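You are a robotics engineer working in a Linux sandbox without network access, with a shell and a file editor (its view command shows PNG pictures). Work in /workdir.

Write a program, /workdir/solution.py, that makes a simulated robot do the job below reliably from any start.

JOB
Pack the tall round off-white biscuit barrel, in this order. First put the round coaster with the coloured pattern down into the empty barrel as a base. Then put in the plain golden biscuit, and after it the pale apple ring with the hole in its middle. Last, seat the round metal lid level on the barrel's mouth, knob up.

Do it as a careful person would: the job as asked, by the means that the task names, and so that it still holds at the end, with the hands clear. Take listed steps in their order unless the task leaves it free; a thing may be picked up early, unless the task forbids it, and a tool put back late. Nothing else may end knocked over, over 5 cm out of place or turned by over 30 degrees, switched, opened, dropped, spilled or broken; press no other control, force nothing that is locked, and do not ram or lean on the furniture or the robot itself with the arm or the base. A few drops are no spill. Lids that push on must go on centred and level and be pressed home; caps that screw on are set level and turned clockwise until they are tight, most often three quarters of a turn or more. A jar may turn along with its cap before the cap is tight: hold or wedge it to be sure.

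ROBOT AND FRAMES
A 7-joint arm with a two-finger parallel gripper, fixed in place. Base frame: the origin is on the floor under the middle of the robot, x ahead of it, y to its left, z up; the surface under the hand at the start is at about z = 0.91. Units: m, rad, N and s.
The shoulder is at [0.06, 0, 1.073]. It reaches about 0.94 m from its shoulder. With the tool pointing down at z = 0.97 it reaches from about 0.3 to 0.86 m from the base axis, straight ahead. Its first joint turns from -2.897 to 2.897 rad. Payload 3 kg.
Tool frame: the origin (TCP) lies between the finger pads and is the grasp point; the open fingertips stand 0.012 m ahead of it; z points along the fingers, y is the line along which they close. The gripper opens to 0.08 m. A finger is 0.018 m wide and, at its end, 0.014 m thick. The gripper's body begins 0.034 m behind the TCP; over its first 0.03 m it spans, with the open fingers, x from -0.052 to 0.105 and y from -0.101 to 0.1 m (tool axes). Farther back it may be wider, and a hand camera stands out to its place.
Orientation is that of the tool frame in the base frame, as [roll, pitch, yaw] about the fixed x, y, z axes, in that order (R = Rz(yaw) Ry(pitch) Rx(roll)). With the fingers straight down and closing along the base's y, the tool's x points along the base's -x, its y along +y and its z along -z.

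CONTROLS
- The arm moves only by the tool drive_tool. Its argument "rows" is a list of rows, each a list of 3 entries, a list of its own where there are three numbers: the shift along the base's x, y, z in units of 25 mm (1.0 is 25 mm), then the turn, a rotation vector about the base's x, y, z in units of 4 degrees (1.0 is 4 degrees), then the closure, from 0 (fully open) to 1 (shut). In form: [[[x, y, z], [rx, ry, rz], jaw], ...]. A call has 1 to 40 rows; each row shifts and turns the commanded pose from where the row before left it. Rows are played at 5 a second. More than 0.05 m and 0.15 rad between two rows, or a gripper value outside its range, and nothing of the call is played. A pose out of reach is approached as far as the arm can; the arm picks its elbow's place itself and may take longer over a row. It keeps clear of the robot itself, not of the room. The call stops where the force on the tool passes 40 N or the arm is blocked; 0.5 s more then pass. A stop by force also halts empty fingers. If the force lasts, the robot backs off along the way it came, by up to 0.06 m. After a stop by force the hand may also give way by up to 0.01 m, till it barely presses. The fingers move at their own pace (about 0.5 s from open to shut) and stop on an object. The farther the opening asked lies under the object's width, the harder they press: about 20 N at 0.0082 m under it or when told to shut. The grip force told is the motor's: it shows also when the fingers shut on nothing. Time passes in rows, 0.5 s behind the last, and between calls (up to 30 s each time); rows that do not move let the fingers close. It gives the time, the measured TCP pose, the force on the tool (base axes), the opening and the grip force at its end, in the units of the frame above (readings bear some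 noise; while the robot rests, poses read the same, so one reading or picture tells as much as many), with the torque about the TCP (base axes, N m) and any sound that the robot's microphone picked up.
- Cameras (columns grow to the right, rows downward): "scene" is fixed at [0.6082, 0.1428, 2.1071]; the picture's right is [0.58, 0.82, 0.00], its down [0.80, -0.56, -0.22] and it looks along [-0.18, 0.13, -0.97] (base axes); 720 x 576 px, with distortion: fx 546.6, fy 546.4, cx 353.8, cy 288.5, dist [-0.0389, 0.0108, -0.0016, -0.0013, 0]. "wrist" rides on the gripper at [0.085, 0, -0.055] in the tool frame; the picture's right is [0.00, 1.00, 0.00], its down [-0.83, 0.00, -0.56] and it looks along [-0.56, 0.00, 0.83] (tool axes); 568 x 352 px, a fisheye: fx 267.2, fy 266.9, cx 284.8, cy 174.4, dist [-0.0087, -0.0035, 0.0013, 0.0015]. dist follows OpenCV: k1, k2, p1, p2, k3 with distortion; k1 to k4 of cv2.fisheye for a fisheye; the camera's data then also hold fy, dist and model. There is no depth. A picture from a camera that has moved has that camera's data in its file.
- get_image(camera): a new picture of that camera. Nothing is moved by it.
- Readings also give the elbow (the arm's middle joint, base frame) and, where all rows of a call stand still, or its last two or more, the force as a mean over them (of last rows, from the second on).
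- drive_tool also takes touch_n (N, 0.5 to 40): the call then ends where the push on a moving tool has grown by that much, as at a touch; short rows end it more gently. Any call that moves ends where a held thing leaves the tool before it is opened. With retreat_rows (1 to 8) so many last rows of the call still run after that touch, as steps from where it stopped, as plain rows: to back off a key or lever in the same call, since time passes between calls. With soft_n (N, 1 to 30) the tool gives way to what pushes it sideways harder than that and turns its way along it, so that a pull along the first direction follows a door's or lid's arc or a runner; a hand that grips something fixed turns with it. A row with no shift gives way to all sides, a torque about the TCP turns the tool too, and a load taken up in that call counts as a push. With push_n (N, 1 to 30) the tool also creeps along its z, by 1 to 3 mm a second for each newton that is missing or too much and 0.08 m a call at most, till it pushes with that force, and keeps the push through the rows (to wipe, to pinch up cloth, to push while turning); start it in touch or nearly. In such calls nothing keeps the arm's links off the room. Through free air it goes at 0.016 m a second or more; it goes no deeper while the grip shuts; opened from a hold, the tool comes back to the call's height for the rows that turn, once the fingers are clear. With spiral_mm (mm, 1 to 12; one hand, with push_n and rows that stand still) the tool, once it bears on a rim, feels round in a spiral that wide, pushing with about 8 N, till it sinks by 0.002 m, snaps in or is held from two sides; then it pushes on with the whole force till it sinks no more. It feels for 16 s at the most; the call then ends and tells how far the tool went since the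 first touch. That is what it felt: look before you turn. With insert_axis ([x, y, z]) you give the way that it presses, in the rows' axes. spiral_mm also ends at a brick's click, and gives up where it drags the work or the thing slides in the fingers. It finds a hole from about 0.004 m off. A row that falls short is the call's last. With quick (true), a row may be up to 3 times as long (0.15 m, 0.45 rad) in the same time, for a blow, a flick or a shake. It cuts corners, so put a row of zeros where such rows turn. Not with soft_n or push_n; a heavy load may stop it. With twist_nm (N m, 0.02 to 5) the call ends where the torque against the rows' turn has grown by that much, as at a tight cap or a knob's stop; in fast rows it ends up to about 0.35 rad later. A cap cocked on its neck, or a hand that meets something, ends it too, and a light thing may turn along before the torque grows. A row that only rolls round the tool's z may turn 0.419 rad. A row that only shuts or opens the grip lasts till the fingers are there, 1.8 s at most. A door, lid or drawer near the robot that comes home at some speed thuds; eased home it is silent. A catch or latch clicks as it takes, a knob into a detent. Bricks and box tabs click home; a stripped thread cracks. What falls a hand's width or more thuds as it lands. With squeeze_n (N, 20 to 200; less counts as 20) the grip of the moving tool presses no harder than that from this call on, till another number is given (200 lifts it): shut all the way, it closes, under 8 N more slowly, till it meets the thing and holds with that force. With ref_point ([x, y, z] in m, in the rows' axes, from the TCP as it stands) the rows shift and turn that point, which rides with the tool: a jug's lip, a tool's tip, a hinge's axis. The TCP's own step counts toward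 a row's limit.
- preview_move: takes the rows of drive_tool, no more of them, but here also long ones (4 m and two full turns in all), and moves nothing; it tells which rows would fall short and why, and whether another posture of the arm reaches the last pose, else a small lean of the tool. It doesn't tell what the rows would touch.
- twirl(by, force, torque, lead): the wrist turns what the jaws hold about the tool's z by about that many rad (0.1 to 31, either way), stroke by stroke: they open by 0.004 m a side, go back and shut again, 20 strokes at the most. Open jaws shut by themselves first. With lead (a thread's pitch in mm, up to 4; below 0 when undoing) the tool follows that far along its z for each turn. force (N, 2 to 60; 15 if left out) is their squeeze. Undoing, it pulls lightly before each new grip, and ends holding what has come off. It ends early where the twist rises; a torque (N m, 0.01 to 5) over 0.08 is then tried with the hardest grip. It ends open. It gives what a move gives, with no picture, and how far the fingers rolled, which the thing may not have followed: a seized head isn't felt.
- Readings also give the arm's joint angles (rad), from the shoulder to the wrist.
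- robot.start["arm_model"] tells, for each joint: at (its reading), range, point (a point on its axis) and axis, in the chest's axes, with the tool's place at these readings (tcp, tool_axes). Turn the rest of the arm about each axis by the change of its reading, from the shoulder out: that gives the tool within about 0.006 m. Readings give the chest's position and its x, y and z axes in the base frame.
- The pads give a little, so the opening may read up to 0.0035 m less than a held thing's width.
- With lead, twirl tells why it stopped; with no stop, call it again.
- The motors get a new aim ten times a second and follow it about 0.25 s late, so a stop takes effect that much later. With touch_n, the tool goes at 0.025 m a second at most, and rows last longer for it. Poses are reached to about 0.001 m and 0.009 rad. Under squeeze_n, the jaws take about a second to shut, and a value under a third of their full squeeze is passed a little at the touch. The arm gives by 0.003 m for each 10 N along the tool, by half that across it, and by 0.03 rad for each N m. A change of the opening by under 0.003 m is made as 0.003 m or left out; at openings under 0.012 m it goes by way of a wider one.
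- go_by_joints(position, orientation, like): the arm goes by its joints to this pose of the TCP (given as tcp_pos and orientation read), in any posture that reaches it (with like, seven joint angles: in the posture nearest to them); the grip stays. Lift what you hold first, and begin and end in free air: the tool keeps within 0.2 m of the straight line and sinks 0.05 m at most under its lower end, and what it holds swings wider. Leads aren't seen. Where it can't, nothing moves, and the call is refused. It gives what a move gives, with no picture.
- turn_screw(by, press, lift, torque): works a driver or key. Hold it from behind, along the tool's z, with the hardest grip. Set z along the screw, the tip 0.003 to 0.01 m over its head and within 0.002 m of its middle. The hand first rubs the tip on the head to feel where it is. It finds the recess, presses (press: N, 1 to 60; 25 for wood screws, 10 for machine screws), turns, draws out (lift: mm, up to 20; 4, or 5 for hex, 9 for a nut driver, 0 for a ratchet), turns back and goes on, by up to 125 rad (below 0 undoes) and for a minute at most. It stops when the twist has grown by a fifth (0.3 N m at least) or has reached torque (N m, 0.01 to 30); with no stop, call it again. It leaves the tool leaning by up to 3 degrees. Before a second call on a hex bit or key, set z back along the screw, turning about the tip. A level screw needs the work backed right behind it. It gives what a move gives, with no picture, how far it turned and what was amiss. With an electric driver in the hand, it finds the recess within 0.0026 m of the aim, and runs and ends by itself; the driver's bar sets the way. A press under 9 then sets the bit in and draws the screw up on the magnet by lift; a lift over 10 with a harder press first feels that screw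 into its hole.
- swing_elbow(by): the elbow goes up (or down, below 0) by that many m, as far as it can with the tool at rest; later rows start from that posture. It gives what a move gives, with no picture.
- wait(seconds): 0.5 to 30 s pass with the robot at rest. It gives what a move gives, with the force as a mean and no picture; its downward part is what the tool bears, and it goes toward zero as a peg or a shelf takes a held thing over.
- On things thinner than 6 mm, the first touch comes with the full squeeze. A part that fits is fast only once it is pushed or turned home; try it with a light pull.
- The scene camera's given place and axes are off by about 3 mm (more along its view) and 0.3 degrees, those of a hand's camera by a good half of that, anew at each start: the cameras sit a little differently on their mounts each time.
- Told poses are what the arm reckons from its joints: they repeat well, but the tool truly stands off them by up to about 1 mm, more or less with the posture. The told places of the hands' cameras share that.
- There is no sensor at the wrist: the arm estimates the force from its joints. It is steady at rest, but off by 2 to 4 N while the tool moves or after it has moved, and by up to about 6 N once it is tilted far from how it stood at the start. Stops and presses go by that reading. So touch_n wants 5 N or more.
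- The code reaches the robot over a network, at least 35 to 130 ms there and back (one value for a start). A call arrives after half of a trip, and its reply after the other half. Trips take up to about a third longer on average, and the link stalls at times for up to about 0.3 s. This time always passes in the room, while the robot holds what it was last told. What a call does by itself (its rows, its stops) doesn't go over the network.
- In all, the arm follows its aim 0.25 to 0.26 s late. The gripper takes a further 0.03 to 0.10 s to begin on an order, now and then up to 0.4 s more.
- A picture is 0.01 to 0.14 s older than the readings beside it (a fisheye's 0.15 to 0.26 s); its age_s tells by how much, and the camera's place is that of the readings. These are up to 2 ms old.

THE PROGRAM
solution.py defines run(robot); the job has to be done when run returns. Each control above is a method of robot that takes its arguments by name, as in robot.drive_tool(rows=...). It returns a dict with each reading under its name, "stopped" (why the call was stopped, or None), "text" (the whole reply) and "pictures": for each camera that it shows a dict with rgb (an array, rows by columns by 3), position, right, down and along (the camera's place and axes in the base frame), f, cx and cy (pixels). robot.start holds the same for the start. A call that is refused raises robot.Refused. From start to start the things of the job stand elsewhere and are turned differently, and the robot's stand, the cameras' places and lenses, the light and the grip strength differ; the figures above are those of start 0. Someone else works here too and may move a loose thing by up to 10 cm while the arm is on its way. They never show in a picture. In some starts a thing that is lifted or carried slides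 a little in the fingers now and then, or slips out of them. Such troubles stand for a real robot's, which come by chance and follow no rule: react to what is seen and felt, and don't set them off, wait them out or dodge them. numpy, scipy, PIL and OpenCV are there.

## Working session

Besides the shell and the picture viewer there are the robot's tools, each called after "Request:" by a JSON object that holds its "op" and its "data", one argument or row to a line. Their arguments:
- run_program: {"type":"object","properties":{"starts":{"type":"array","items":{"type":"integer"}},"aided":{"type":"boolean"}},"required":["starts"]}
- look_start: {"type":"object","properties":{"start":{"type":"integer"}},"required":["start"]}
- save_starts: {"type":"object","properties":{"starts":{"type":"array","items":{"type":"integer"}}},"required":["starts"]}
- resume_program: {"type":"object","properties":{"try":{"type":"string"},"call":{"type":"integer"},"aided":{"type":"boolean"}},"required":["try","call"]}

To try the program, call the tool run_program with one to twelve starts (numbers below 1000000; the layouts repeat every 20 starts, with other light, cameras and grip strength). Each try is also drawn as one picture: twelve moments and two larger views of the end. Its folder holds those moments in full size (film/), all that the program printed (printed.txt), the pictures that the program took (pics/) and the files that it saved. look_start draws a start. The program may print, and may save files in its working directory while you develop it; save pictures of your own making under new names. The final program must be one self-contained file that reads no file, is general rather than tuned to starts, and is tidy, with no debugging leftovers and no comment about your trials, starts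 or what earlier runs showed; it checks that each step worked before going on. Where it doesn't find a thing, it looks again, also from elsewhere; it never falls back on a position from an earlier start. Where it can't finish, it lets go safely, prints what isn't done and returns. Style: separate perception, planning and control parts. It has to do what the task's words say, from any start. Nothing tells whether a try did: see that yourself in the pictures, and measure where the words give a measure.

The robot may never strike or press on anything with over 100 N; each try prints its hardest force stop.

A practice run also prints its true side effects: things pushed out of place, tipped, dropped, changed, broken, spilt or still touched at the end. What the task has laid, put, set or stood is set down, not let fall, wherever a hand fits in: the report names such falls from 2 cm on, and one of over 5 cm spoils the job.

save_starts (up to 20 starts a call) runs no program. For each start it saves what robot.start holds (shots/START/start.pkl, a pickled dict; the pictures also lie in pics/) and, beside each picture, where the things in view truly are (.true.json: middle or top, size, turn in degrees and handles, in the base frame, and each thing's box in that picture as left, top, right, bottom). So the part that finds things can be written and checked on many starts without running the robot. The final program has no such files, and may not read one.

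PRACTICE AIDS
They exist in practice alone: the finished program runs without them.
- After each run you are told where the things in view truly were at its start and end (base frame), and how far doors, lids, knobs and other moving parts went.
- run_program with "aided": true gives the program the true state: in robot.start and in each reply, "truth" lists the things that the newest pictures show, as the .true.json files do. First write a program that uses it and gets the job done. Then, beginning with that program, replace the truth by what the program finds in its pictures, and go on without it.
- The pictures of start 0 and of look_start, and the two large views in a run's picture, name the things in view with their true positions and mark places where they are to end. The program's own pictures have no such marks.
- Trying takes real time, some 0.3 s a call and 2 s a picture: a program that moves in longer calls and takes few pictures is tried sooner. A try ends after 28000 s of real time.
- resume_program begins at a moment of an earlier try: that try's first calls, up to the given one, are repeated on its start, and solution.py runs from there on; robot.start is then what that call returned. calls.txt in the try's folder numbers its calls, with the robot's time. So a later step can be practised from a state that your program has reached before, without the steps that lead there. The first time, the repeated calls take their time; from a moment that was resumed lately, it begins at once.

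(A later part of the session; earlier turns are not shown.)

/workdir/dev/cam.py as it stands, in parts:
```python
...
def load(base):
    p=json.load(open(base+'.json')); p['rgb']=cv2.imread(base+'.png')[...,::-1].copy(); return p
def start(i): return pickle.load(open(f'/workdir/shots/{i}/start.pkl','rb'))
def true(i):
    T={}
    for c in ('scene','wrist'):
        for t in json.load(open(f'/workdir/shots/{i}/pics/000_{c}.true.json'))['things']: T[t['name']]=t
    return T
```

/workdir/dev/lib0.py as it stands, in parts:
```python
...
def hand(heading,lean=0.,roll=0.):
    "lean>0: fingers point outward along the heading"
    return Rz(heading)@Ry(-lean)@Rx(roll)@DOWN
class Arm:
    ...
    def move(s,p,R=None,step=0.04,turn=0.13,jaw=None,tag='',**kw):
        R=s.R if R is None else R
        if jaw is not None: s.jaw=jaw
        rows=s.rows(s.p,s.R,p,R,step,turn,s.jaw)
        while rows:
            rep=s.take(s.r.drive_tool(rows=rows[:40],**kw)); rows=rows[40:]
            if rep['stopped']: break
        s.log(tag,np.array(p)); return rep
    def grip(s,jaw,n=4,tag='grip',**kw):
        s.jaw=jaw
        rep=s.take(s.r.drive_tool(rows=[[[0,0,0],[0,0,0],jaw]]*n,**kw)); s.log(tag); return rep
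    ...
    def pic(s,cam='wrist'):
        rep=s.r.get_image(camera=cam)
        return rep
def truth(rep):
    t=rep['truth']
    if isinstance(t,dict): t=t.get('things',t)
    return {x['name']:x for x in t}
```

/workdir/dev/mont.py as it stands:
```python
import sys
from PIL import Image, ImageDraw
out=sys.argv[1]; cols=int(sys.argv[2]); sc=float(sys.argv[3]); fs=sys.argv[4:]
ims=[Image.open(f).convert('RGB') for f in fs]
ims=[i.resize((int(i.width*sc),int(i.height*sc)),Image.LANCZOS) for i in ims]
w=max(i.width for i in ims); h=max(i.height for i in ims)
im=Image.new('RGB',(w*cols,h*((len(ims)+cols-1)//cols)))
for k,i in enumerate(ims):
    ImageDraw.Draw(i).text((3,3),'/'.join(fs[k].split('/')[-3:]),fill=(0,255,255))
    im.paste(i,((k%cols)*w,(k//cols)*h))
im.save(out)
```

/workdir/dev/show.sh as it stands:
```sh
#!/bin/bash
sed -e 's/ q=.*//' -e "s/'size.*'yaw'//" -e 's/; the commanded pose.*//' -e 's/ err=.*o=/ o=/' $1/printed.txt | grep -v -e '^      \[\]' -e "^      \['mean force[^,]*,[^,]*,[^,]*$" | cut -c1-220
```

```bash
cd /workdir; dev/show.sh runs/006_start1 | head -34; cat runs/006_start1/calls.txt | tr '\n' ';'; f=(runs/006_start1/pics/*_wrist.png); python3 dev/mont.py pics/a.png 3 0.9 ${f[@]:2}
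```

```text
{'name': 'coaster', 'centre': [0.601, 0.208, 0.913], : 140.0, 'tilt': 0, 'foot_top_z': [0.91, 0.916]}
[3.4] over p=[0.5707 0.2071 1.151 ] o=[3.142, 0.0, 3.141] F=[-0.5, -1.1, -0.9] w=0.0802 g=0.0 stop=None
[5.0] over p=[0.5713 0.2076 0.9995] o=[3.142, 0.0, 3.141] F=[-0.2, -1.7, -0.6] w=0.0239 g=0.2 stop=None
[6.2] near p=[0.6185 0.2085 0.9447] o=[3.142, 0.0, 3.141] F=[0.2, -2.5, -0.8] w=0.0239 g=0.1 stop=None
{'name': 'coaster', 'centre': [0.601, 0.208, 0.913], : 140.0, 'tilt': 0, 'foot_top_z': [0.91, 0.916]}
[8.7] touch p=[0.6193 0.2079 0.9284] o=[3.142, 0.0, 3.141] F=[-4.1, -2.2, 9.4] w=0.0239 g=0.1 stop=stopped in row 8: the force on the tool changed by as much as was asked
[12.2] drag p=[0.5117 0.2072 0.9283] o=[3.141, 0.003, 3.14] F=[4.1, -2.0, 5.9] w=0.0236 g=0.0 stop=None
{'name': 'coaster', 'centre': [0.494, 0.207, 0.913], : 140.0, 'tilt': 0, 'foot_top_z': [0.91, 0.916]}
[14.4] up p=[0.5108 0.2077 0.9437] o=[-3.141, 0.0, -3.142] F=[0.6, -1.8, -1.0] w=0.0239 g=0.0 stop=None
[15.5] up p=[0.5097 0.2078 1.0149] o=[-3.141, 0.002, -3.142] F=[-1.0, -2.1, -0.6] w=0.0399 g=0.0 stop=None
{'name': 'coaster', 'centre': [0.494, 0.207, 0.913], : 140.0, 'tilt': 0, 'foot_top_z': [0.91, 0.916]}
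[[-0.57357644 -0.04094054  0.81812832]
 [-0.81915204  0.02866687 -0.57285962]
 [ 0.         -0.99875026 -0.04997917]]
[17.9] stage p=[0.4184 0.2482 1.0694] o=[3.142, -0.001, -2.182] F=[0.7, -2.2, -0.3] w=0.0399 g=0.0 stop=None
[21.0] roll p=[0.4186 0.2479 1.0508] o=[-1.622, 0.0, -2.184] F=[0.3, -0.3, 0.2] w=0.0399 g=0.0 stop=None
[22.4] low p=[0.418  0.2483 0.9193] o=[-1.62, 0.0, -2.185] F=[-0.3, 0.9, 0.3] w=0.0399 g=0.0 stop=None
{'name': 'coaster', 'centre': [0.494, 0.207, 0.913], : 140.0, 'tilt': 0, 'foot_top_z': [0.91, 0.916]}
[25.4] in p=[0.458  0.2202 0.9175] o=[-1.625, 0.0, -2.176] F=[-2.4, 0.2, -1.4] w=0.0399 g=0.2 stop=None
{'name': 'coaster', 'centre': [0.494, 0.207, 0.913], : 140.0, 'tilt': 0, 'foot_top_z': [0.91, 0.916]}
[27.7] grip p=[0.4589 0.22   0.9173] o=[-1.625, 0.0, -2.176] F=[-1.8, 0.3, -1.5] w=0.0061 g=33.6 stop=None
{'name': 'coaster', 'centre': [0.494, 0.207, 0.915], : 140.0, 'tilt': 3, 'foot_top_z': [0.91, 0.921]}
[29.1] lift p=[0.4582 0.2196 0.9367] o=[-1.625, 0.0, -2.176] F=[0.3, 1.2, -2.3] w=0.0061 g=33.5 stop=None
{'name': 'coaster', 'centre': [0.494, 0.207, 0.935], : 140.0, 'tilt': 3, 'foot_top_z': [0.929, 0.94]}
[31.3] lift p=[0.4581 0.2197 1.1881] o=[-1.625, -0.002, -2.176] F=[0.1, -0.2, -2.2] w=0.0061 g=33.3 stop=None
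[34.0] turn p=[0.4581 0.22   1.2089] o=[-2.698, 0.004, -1.573] F=[0.6, -1.1, -1.0] w=0.0061 g=33.0 stop=None
{'name': 'biscuit barrel', 'centre': [0.686, 0.016, 1.0], : 7.0, 'tilt': 0, 'foot_top_z': [0.91, 1.09]}
{'name': 'coaster', 'centre': [0.473, 0.23, 1.176], : 169.0, 'tilt': 65, 'foot_top_z': [1.13, 1.222]}
[36.3] carry p=[0.6267 0.0154 1.2   ] o=[-2.702, -0.004, -1.573] F=[-1.2, -1.9, -1.3] w=0.0061 g=33.1 stop=None
[37.4] carry p=[0.6658 0.0069 1.1902] o=[-2.702, -0.005, -1.573] F=[0.2, -1.4, -0.2] w=0.0061 g=32.8 stop=None
{'name': 'coaster', 'centre': [0.681, 0.017, 1.157], : 168.0, 'tilt': 65, 'foot_top_z': [1.11, 1.204]}
[39.2] in p=[0.6655 0.0054 1.1194] o=[-2.702, -0.005, -1.573] F=[0.3, -2.0, 1.7] w=0.0061 g=32.7 stop=None
[42.5] in p=[0.6654 0.0059 1.0771] o=[-2.702, -0.005, -1.573] F=[0.4, -1.1, 1.2] w=0.0061 g=33.4 stop=stopped in row 13: the force on the tool changed by as much as was asked
[43.3] off p=[0.6655 0.0059 1.0801] o=[-2.702, -0.004, -1.573] F=[0.4, -1.8, -0.8] w=0.0061 g=33.1 stop=None
1 0.1 s get_image;2 3.4 s drive_tool;3 5.0 s drive_tool;4 6.2 s drive_tool;5 6.3 s get_image;6 8.7 s drive_tool;7 12.2 s drive_tool;8 12.3 s get_image;9 14.4 s drive_tool;10 15.5 s drive_tool;11 15.6 s get_image;12 17.9 s drive_tool;13 21.0 s drive_tool;14 22.4 s drive_tool;15 22.6 s get_image;16 25.4 s drive_tool;17 25.6 s get_image;18 25.8 s get_image;19 27.7 s drive_tool;20 27.9 s get_image;21 29.1 s drive_tool;22 29.2 s get_image;23 31.3 s drive_tool;24 34.0 s drive_tool;25 34.1 s get_image;26 34.3 s get_image;27 36.3 s drive_tool;28 37.4 s drive_tool;29 37.5 s get_image;30 39.2 s drive_tool;31 42.5 s drive_tool;32 43.3 s drive_tool;33 43.5 s get_image;34 45.1 s drive_tool;35 45.3 s get_image;36 46.4 s drive_tool;37 49.8 s drive_tool;38 49.9 s get_image;39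 50.1 s get_image;
```

View /workdir/pics/a.png

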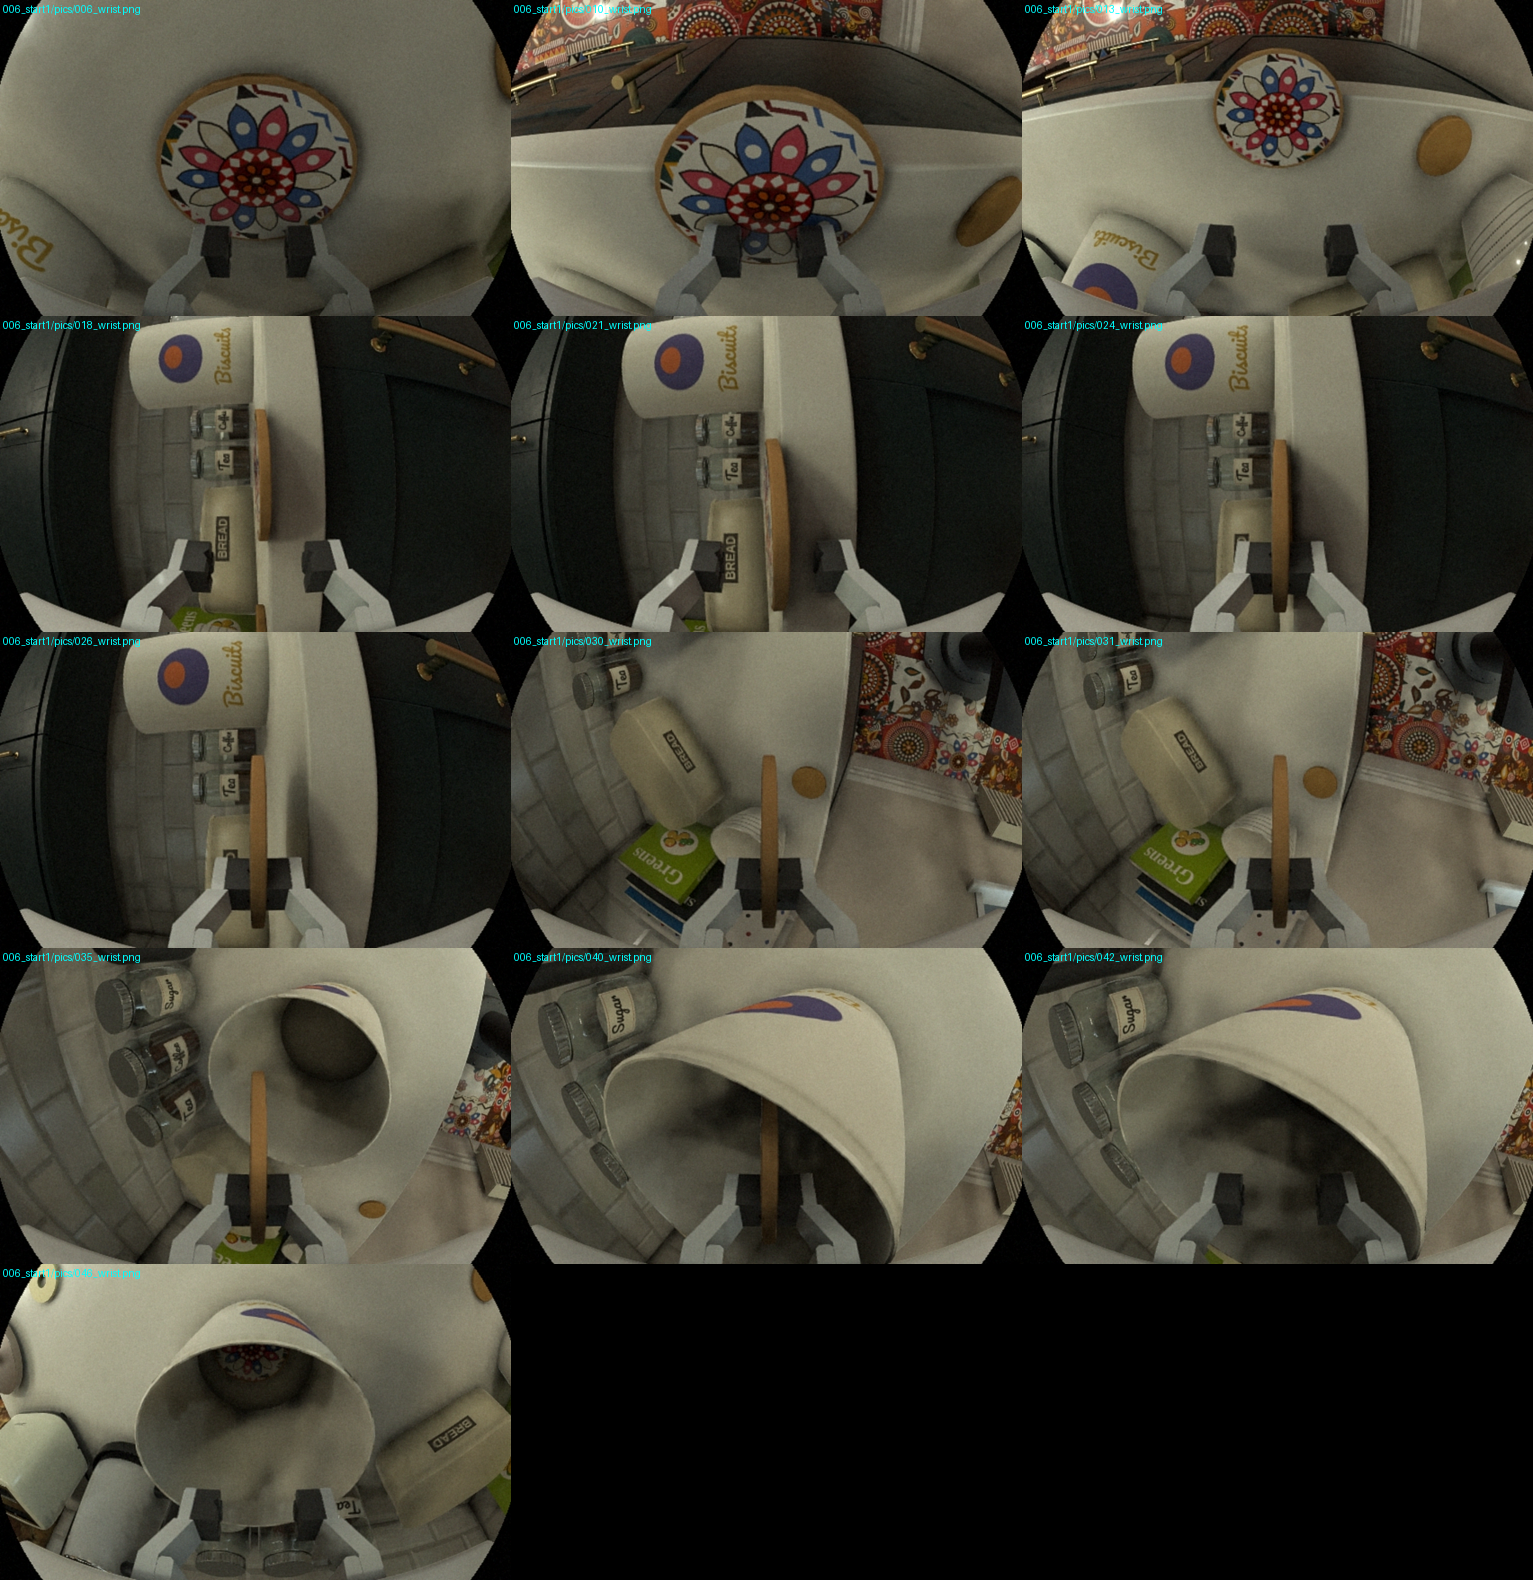

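```bash
cd /workdir/dev; cat > e5.py <<'EOF'
def run(robot):
    a=Arm(robot); a.jaw=1
    def get(n):
        for cam in ('wrist','scene'):
            t=truth(a.pic(cam))
            if n in t: print(t[n]); return np.array(t[n]['centre'])
    k=np.array([0.686,0.016]); al=np.radians(AL); u=UU
    R=hand(np.pi/2,0,-al)
    a.move([k[0]+u,k[1]-0.01,1.19],R,tag='carry')
    a.move([k[0]+u,k[1]-0.01,1.12],step=0.015,tag='in')
    a.move([k[0]+u,k[1]-0.01,1.05],step=0.004,tag='in',touch_n=5)
    a.move(a.p+[0,0,0.004],tag='off')
    get('biscuit barrel')
    a.grip(0.6,4)
    a.move(a.p+[0,0,0.05],tag='out')
    a.move([k[0]-0.02,k[1],1.14],hand(0,0.0),tag='out')
    get('coaster'); get('biscuit barrel')
EOF
(cat lib0.py; echo "AL=10;UU=0.0"; cat e5.py) > ../solution.py
```

```text
(no output)
```

Request:
{"op": "resume_program", "data": {
  "try": "runs/006_start1",
  "call": 28,
  "aided": true
}}

```text
start 1: the program ran to its end; ended at 52 s after 10 calls; force stops 0; side effects: none; picture: runs/007_start1/film.png
truly, at the start (base frame, m): coaster middle [0.601, 0.208, 0.913], turned 140.0 degrees; biscuit barrel middle [0.686, 0.016, 1.0], turned 7.0 degrees; biscuit middle [0.519, 0.358, 0.914], turned 14.0 degrees; apple ring middle [0.526, -0.29, 0.914], turned -136.0 degrees; biscuit barrel lid middle [0.618, -0.466, 0.934], turned -41.0 degrees
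truly, at the end (base frame, m): coaster middle [0.67, 0.012, 0.917], turned 176.0 degrees; biscuit barrel middle [0.686, 0.016, 1.0], turned 7.0 degrees; biscuit middle [0.519, 0.358, 0.914], turned 14.0 degrees; apple ring middle [0.526, -0.29, 0.914], turned -136.0 degrees; biscuit barrel lid middle [0.618, -0.466, 0.934], turned -41.0 degrees; lid middle [0.95, 0.065, 1.054], turned -90.0 degrees; lid middle [0.95, -0.04, 1.054], turned -90.0 degrees; kettle lid middle [0.904, -0.214, 1.125], turned to -0.0 degrees (shut 0.0, open 82.0); screw-top storage jar middle [0.95, 0.065, 0.984], turned -90.0 degrees; lid middle [0.95, 0.17, 1.054], turned -90.0 degrees; screw-top storage jar middle [0.95, -0.04, 0.984], turned -90.0 degrees; kettle middle [0.895, -0.187, 1.024], turned 110.0 degrees; screw-top storage jar middle [0.95, 0.17, 0.984], turned -90.0 degrees; kettle base middle [0.906, -0.217, 0.921], turned 110.0 degrees; bread tin lid middle [0.83, 0.37, 1.007], turned -55.0 degrees; bread tin middle [0.83, 0.37, 0.957], turned -55.0 degrees
truly, parts that move: corner cupboard door turns from 0 (shut) to 82 (open) degrees: 0 at the start, 0 to 0 on the way, 0 at the end; kettle lid turns from 0 (shut) to 82 (open) degrees: -0 at the start, -0 to -0 on the way, -0 at the end; kettle switch turns from 0 (shut) to 14 (open) degrees: 0 at the start, 0 to 0 on the way, 0 at the end; top alcove drawer slides from 0 (shut) to 400 (open) mm: 0 at the start, 0 to 0 on the way, 0 at the end
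[38.8] carry p=[0.6857 0.0059 1.1896] err=[-0.0003 -0.0001 -0.0004] o=[-2.969, 0.005, -1.571] F=[-0.2, -1.2, 0.4] w=0.0061 g=33.2 stop=None q=[0.464, 0.103, -0.48, 1.695, 0.058, 1.183, -1.597]
      []
[40.5] in p=[0.6865 0.0057 1.12  ] err=[ 0.0005 -0.0003  0.    ] o=[-2.969, 0.005, -1.571] F=[0.5, -1.1, 0.6] w=0.0061 g=32.9 stop=None q=[0.454, 0.126, -0.466, 1.847, 0.073, 1.011, -1.609]
      []
[44.4] in p=[0.6859 0.0054 1.0681] err=[-0.0001 -0.0006  0.0181] o=[-2.971, 0.005, -1.571] F=[0.1, -0.9, 1.9] w=0.0061 g=33.3 stop=stopped in row 16: the force on the tool changed by as much as was asked; the commanded pose now lies on the row's line, as far along as the tool got q=[0.438, 0.166, -0.45, 1.932, 0.099, 0.89, -1.628]
      []
[45.2] off p=[0.6859 0.0053 1.0718] err=[ 0.     -0.0001 -0.0003] o=[-2.969, 0.005, -1.571] F=[0.6, -1.1, 0.0] w=0.0061 g=32.9 stop=None q=[0.438, 0.161, -0.45, 1.929, 0.096, 0.897, -1.625]
      []
{'name': 'biscuit barrel', 'centre': [0.686, 0.016, 1.0], 'size': [0.148, 0.148, 0.18], 'yaw': 7.0, 'tilt': 0, 'foot_top_z': [0.91, 1.09]}
[47.1] grip p=[0.6859 0.0053 1.0718] err=None o=[-2.969, 0.005, -1.571] F=[0.5, -1.0, 0.4] w=0.0319 g=0.0 stop=None q=[0.438, 0.161, -0.45, 1.929, 0.096, 0.897, -1.625]
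      ['mean force: [0.57, -0.94, 0.31]']
[48.1] out p=[0.6858 0.0054 1.1217] err=[-0.0001  0.0001 -0.0001] o=[-2.969, 0.005, -1.571] F=[1.1, -0.5, -1.0] w=0.0319 g=0.0 stop=None q=[0.435, 0.12, -0.447, 1.847, 0.068, 1.014, -1.606]
      []
[51.4] out p=[0.6667 0.0162 1.1404] err=[0.0007 0.0002 0.0004] o=[-3.14, 0.001, 3.14] F=[-0.2, -0.6, -0.8] w=0.0319 g=0.1 stop=None q=[0.489, 0.161, -0.499, 1.707, 0.079, 1.292, -0.024]
      []
{'name': 'coaster', 'centre': [0.67, 0.012, 0.917], 'size': [0.092, 0.092, 0.006], 'yaw': 176.0, 'tilt': 0, 'foot_top_z': [0.914, 0.92]}
{'name': 'biscuit barrel', 'centre': [0.686, 0.016, 1.0], 'size': [0.148, 0.148, 0.18], 'yaw': 7.0, 'tilt': 0, 'foot_top_z': [0.91, 1.09]}
```

```bash
cd /workdir/dev; (cat lib0.py; echo "AL=40;UU=-0.02"; cat e5.py) > ../solution.py
```

```text
(no output)
```

Request:
{"op": "resume_program", "data": {
  "try": "runs/006_start1",
  "call": 28,
  "aided": true
}}

```text
start 1: the program ran to its end; ended at 50 s after 10 calls; force stops 0; side effects: none; picture: runs/008_start1/film.png
truly, at the start (base frame, m): coaster middle [0.601, 0.208, 0.913], turned 140.0 degrees; biscuit barrel middle [0.686, 0.016, 1.0], turned 7.0 degrees; biscuit middle [0.519, 0.358, 0.914], turned 14.0 degrees; apple ring middle [0.526, -0.29, 0.914], turned -136.0 degrees; biscuit barrel lid middle [0.618, -0.466, 0.934], turned -41.0 degrees
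truly, at the end (base frame, m): coaster middle [0.664, 0.012, 0.917], turned 176.0 degrees; biscuit barrel middle [0.682, 0.015, 1.0], turned 7.0 degrees; biscuit middle [0.519, 0.358, 0.914], turned 14.0 degrees; apple ring middle [0.526, -0.29, 0.914], turned -136.0 degrees; biscuit barrel lid middle [0.618, -0.466, 0.934], turned -41.0 degrees; lid middle [0.95, 0.065, 1.054], turned -90.0 degrees; lid middle [0.95, -0.04, 1.054], turned -90.0 degrees; kettle lid middle [0.904, -0.214, 1.125], turned to -0.0 degrees (shut 0.0, open 82.0); screw-top storage jar middle [0.95, 0.065, 0.984], turned -90.0 degrees; lid middle [0.95, 0.17, 1.054], turned -90.0 degrees; screw-top storage jar middle [0.95, -0.04, 0.984], turned -90.0 degrees; kettle middle [0.895, -0.187, 1.024], turned 110.0 degrees; screw-top storage jar middle [0.95, 0.17, 0.984], turned -90.0 degrees; kettle base middle [0.906, -0.217, 0.921], turned 110.0 degrees; bread tin lid middle [0.83, 0.37, 1.007], turned -55.0 degrees; bread tin middle [0.83, 0.37, 0.957], turned -55.0 degrees
truly, parts that move: kettle lid turns from 0 (shut) to 82 (open) degrees: -0 at the start, -0 to -0 on the way, -0 at the end; kettle switch turns from 0 (shut) to 14 (open) degrees: 0 at the start, 0 to 0 on the way, 0 at the end; top alcove drawer slides from 0 (shut) to 400 (open) mm: 0 at the start, 0 to 0 on the way, 0 at the end
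[38.5] carry p=[0.6656 0.0056 1.1897] err=[-0.0004 -0.0004 -0.0003] o=[-2.444, 0.003, -1.572] F=[0.0, -1.6, -1.3] w=0.0061 g=33.2 stop=None q=[0.454, -0.188, -0.436, 2.225, -0.194, 0.393, -1.421]
      []
[40.1] in p=[0.6664 0.0069 1.1204] err=[0.0004 0.0009 0.0004] o=[-2.444, 0.003, -1.572] F=[0.8, -1.0, 1.6] w=0.0061 g=32.9 stop=None q=[0.456, -0.101, -0.454, 2.327, -0.162, 0.211, -1.433]
      []
[42.9] in p=[0.6659 0.006  1.0899] err=[-0.0001  0.      0.0399] o=[-2.445, 0.005, -1.572] F=[-0.5, -1.2, 0.5] w=0.0061 g=33.0 stop=stopped in row 10: the force on the tool changed by as much as was asked; the commanded pose now lies on the row's line, as far along as the tool got q=[0.463, -0.051, -0.464, 2.363, -0.113, 0.129, -1.47]
      []
[43.7] off p=[0.6662 0.0063 1.0939] err=[0.0003 0.0003 0.    ] o=[-2.445, 0.003, -1.572] F=[0.1, -0.8, -1.0] w=0.0061 g=32.9 stop=None q=[0.461, -0.058, -0.463, 2.358, -0.122, 0.14, -1.463]
      []
{'name': 'biscuit barrel', 'centre': [0.686, 0.016, 1.0], 'size': [0.148, 0.148, 0.18], 'yaw': 7.0, 'tilt': 0, 'foot_top_z': [0.91, 1.09]}
[45.5] grip p=[0.6662 0.0063 1.0941] err=None o=[-2.445, 0.003, -1.572] F=[0.3, 0.4, 0.4] w=0.0319 g=0.2 stop=None q=[0.461, -0.059, -0.463, 2.356, -0.124, 0.143, -1.461]
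      ['mean force: [0.26, 0.07, 0.11]', 'heard: thud']
[46.6] out p=[0.6658 0.0063 1.1444] err=[-0.0004  0.      0.0003] o=[-2.445, 0.003, -1.572] F=[0.0, -1.1, -0.9] w=0.0319 g=0.1 stop=None q=[0.445, -0.136, -0.44, 2.297, -0.176, 0.276, -1.428]
      []
[49.9] out p=[0.6662 0.0161 1.1399] err=[ 0.0002  0.0001 -0.0001] o=[-3.14, 0.003, -3.14] F=[-0.4, -2.9, -0.4] w=0.0319 g=0.1 stop=None q=[0.323, 0.147, -0.318, 1.712, 0.045, 1.286, -0.005]
      []
{'name': 'coaster', 'centre': [0.664, 0.012, 0.917], 'size': [0.092, 0.092, 0.006], 'yaw': 176.0, 'tilt': 0, 'foot_top_z': [0.914, 0.92]}
{'name': 'biscuit barrel', 'centre': [0.682, 0.015, 1.0], 'size': [0.148, 0.148, 0.18], 'yaw': 7.0, 'tilt': 0, 'foot_top_z': [0.91, 1.09]}
```

Request:
{"op": "save_starts", "data": {
  "starts": [20,21,22,23,24,25,26,27,28,29,30,31,32,33,34,35,36,37,38,39]
}}

```text
shots/20: start.pkl, pics/000_scene.true.json, pics/000_wrist.true.json
shots/21: start.pkl, pics/000_scene.true.json, pics/000_wrist.true.json
shots/22: start.pkl, pics/000_scene.true.json, pics/000_wrist.true.json
shots/23: start.pkl, pics/000_scene.true.json, pics/000_wrist.true.json
shots/24: start.pkl, pics/000_scene.true.json, pics/000_wrist.true.json
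shots/25: start.pkl, pics/000_scene.true.json, pics/000_wrist.true.json
shots/26: start.pkl, pics/000_scene.true.json, pics/000_wrist.true.json
shots/27: start.pkl, pics/000_scene.true.json, pics/000_wrist.true.json
shots/28: start.pkl, pics/000_scene.true.json, pics/000_wrist.true.json
shots/29: start.pkl, pics/000_scene.true.json, pics/000_wrist.true.json
shots/30: start.pkl, pics/000_scene.true.json, pics/000_wrist.true.json
shots/31: start.pkl, pics/000_scene.true.json, pics/000_wrist.true.json
shots/32: start.pkl, pics/000_scene.true.json, pics/000_wrist.true.json
shots/33: start.pkl, pics/000_scene.true.json, pics/000_wrist.true.json
shots/34: start.pkl, pics/000_scene.true.json, pics/000_wrist.true.json
shots/35: start.pkl, pics/000_scene.true.json, pics/000_wrist.true.json
shots/36: start.pkl, pics/000_scene.true.json, pics/000_wrist.true.json
shots/37: start.pkl, pics/000_scene.true.json, pics/000_wrist.true.json
shots/38: start.pkl, pics/000_scene.true.json, pics/000_wrist.true.json
shots/39: start.pkl, pics/000_scene.true.json, pics/000_wrist.true.json
```

Request:
{"op": "save_starts", "data": {
  "starts": [40,41,42,43,44,45,46,47,48,49,50,51,52,53,54,55,56,57,58,59]
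}}

```text
shots/40: start.pkl, pics/000_scene.true.json, pics/000_wrist.true.json
shots/41: start.pkl, pics/000_scene.true.json, pics/000_wrist.true.json
shots/42: start.pkl, pics/000_scene.true.json, pics/000_wrist.true.json
shots/43: start.pkl, pics/000_scene.true.json, pics/000_wrist.true.json
shots/44: start.pkl, pics/000_scene.true.json, pics/000_wrist.true.json
shots/45: start.pkl, pics/000_scene.true.json, pics/000_wrist.true.json
shots/46: start.pkl, pics/000_scene.true.json, pics/000_wrist.true.json
shots/47: start.pkl, pics/000_scene.true.json, pics/000_wrist.true.json
shots/48: start.pkl, pics/000_scene.true.json, pics/000_wrist.true.json
shots/49: start.pkl, pics/000_scene.true.json, pics/000_wrist.true.json
shots/50: start.pkl, pics/000_scene.true.json, pics/000_wrist.true.json
shots/51: start.pkl, pics/000_scene.true.json, pics/000_wrist.true.json
shots/52: start.pkl, pics/000_scene.true.json, pics/000_wrist.true.json
shots/53: start.pkl, pics/000_scene.true.json, pics/000_wrist.true.json
shots/54: start.pkl, pics/000_scene.true.json, pics/000_wrist.true.json
shots/55: start.pkl, pics/000_scene.true.json, pics/000_wrist.true.json
shots/56: start.pkl, pics/000_scene.true.json, pics/000_wrist.true.json
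shots/57: start.pkl, pics/000_scene.true.json, pics/000_wrist.true.json
shots/58: start.pkl, pics/000_scene.true.json, pics/000_wrist.true.json
shots/59: start.pkl, pics/000_scene.true.json, pics/000_wrist.true.json
```

```bash
cd /workdir/dev; cat > t0.py <<'EOF'
from cam import *
import collections
E=pickle.load(open('edges.pkl','rb'))
for i in (0,20,40,7,27,47):
    s=start(i); T=true(i); print(i,s['tcp_pos'],s['pictures']['scene']['position'],s['pictures']['wrist']['f'],s['pictures']['wrist']['rgb'].shape,s['pictures']['wrist']['model'],[v['centre'][:2] for k,v in sorted(T.items())])
from scipy.spatial.transform import Rotation as Rot
for i in range(0,60,6):
    s=start(i); R=Rot.from_euler('xyz',s['orientation']).as_matrix(); w=s['pictures']['wrist']
    print(i,(R.T@(w['position']-s['tcp_pos'])).round(4),(R.T@w['along']).round(3),w['f'],w['cx'],w['cy'])
ims=[np.hstack([start(i+20*k)['pictures']['scene']['rgb'][::2,::2] for i in range(j,j+4)]) for k,j in ((1,0),(1,8),(2,4),(2,16))]
cv2.imwrite('../pics/a.png',np.vstack(ims)[...,::-1])
EOF
python3 t0.py
```

```text
0 [0.452, 0.2243, 1.3895] [0.6082 0.1428 2.1071] 267.2 (352, 568, 3) fisheye [[0.556, 0.173], [0.236, 0.652], [0.468, 0.468], [0.728, 0.1], [0.263, 0.52]]
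20 [0.4896, 0.0114, 1.369] [0.1026 0.327  2.0802] 267.2 (352, 568, 3) fisheye [[0.556, 0.172], [0.236, 0.652], [0.468, 0.468], [0.728, 0.1], [0.263, 0.52]]
40 [0.4147, 0.2742, 1.3689] [0.7029 0.1324 2.0818] 267.2 (352, 568, 3) fisheye [[0.556, 0.173], [0.236, 0.652], [0.468, 0.468], [0.728, 0.1], [0.263, 0.52]]
7 [0.2524, 0.4727, 1.3125] [0.7963 0.0977 2.1025] 267.2 (352, 568, 3) fisheye [[0.441, 0.437], [0.286, 0.592], [0.616, 0.373], [0.9, 0.095], [0.359, 0.521]]
27 [0.4511, -0.0222, 1.3552] [0.5269 0.0585 2.1325] 267.2 (352, 568, 3) fisheye [[0.441, 0.437], [0.286, 0.592], [0.616, 0.373], [0.9, 0.095], [0.359, 0.521]]
47 [0.1965, 0.3604, 1.4103] [0.6893 0.0527 2.1131] 267.2 (352, 568, 3) fisheye [[0.441, 0.437], [0.286, 0.592], [0.616, 0.373], [0.9, 0.095], [0.359, 0.521]]
0 [ 0.0849 -0.0009 -0.0546] [-0.562 -0.     0.827] 267.2 284.8 174.4
6 [ 0.085  -0.0008 -0.0547] [-0.563  0.001  0.827] 267.2 284.8 174.4
12 [ 0.0855 -0.0001 -0.0548] [-0.564  0.001  0.826] 267.2 284.8 174.4
18 [ 0.0844 -0.0006 -0.0547] [-0.562 -0.001  0.827] 267.2 284.8 174.4
24 [ 0.0851 -0.0006 -0.0548] [-0.564  0.     0.826] 267.2 284.8 174.4
30 [ 0.0851  0.001  -0.0547] [-0.562  0.     0.827] 267.2 284.8 174.4
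36 [ 0.0859 -0.0006 -0.0548] [-0.562 -0.     0.827] 267.2 284.8 174.4
42 [ 0.085  -0.0005 -0.0549] [-0.56  -0.001  0.828] 267.2 284.8 174.4
48 [ 0.0848 -0.     -0.0548] [-0.562 -0.001  0.827] 267.2 284.8 174.4
54 [ 0.0843 -0.0005 -0.0547] [-0.562  0.001  0.827] 267.2 284.8 174.4
```

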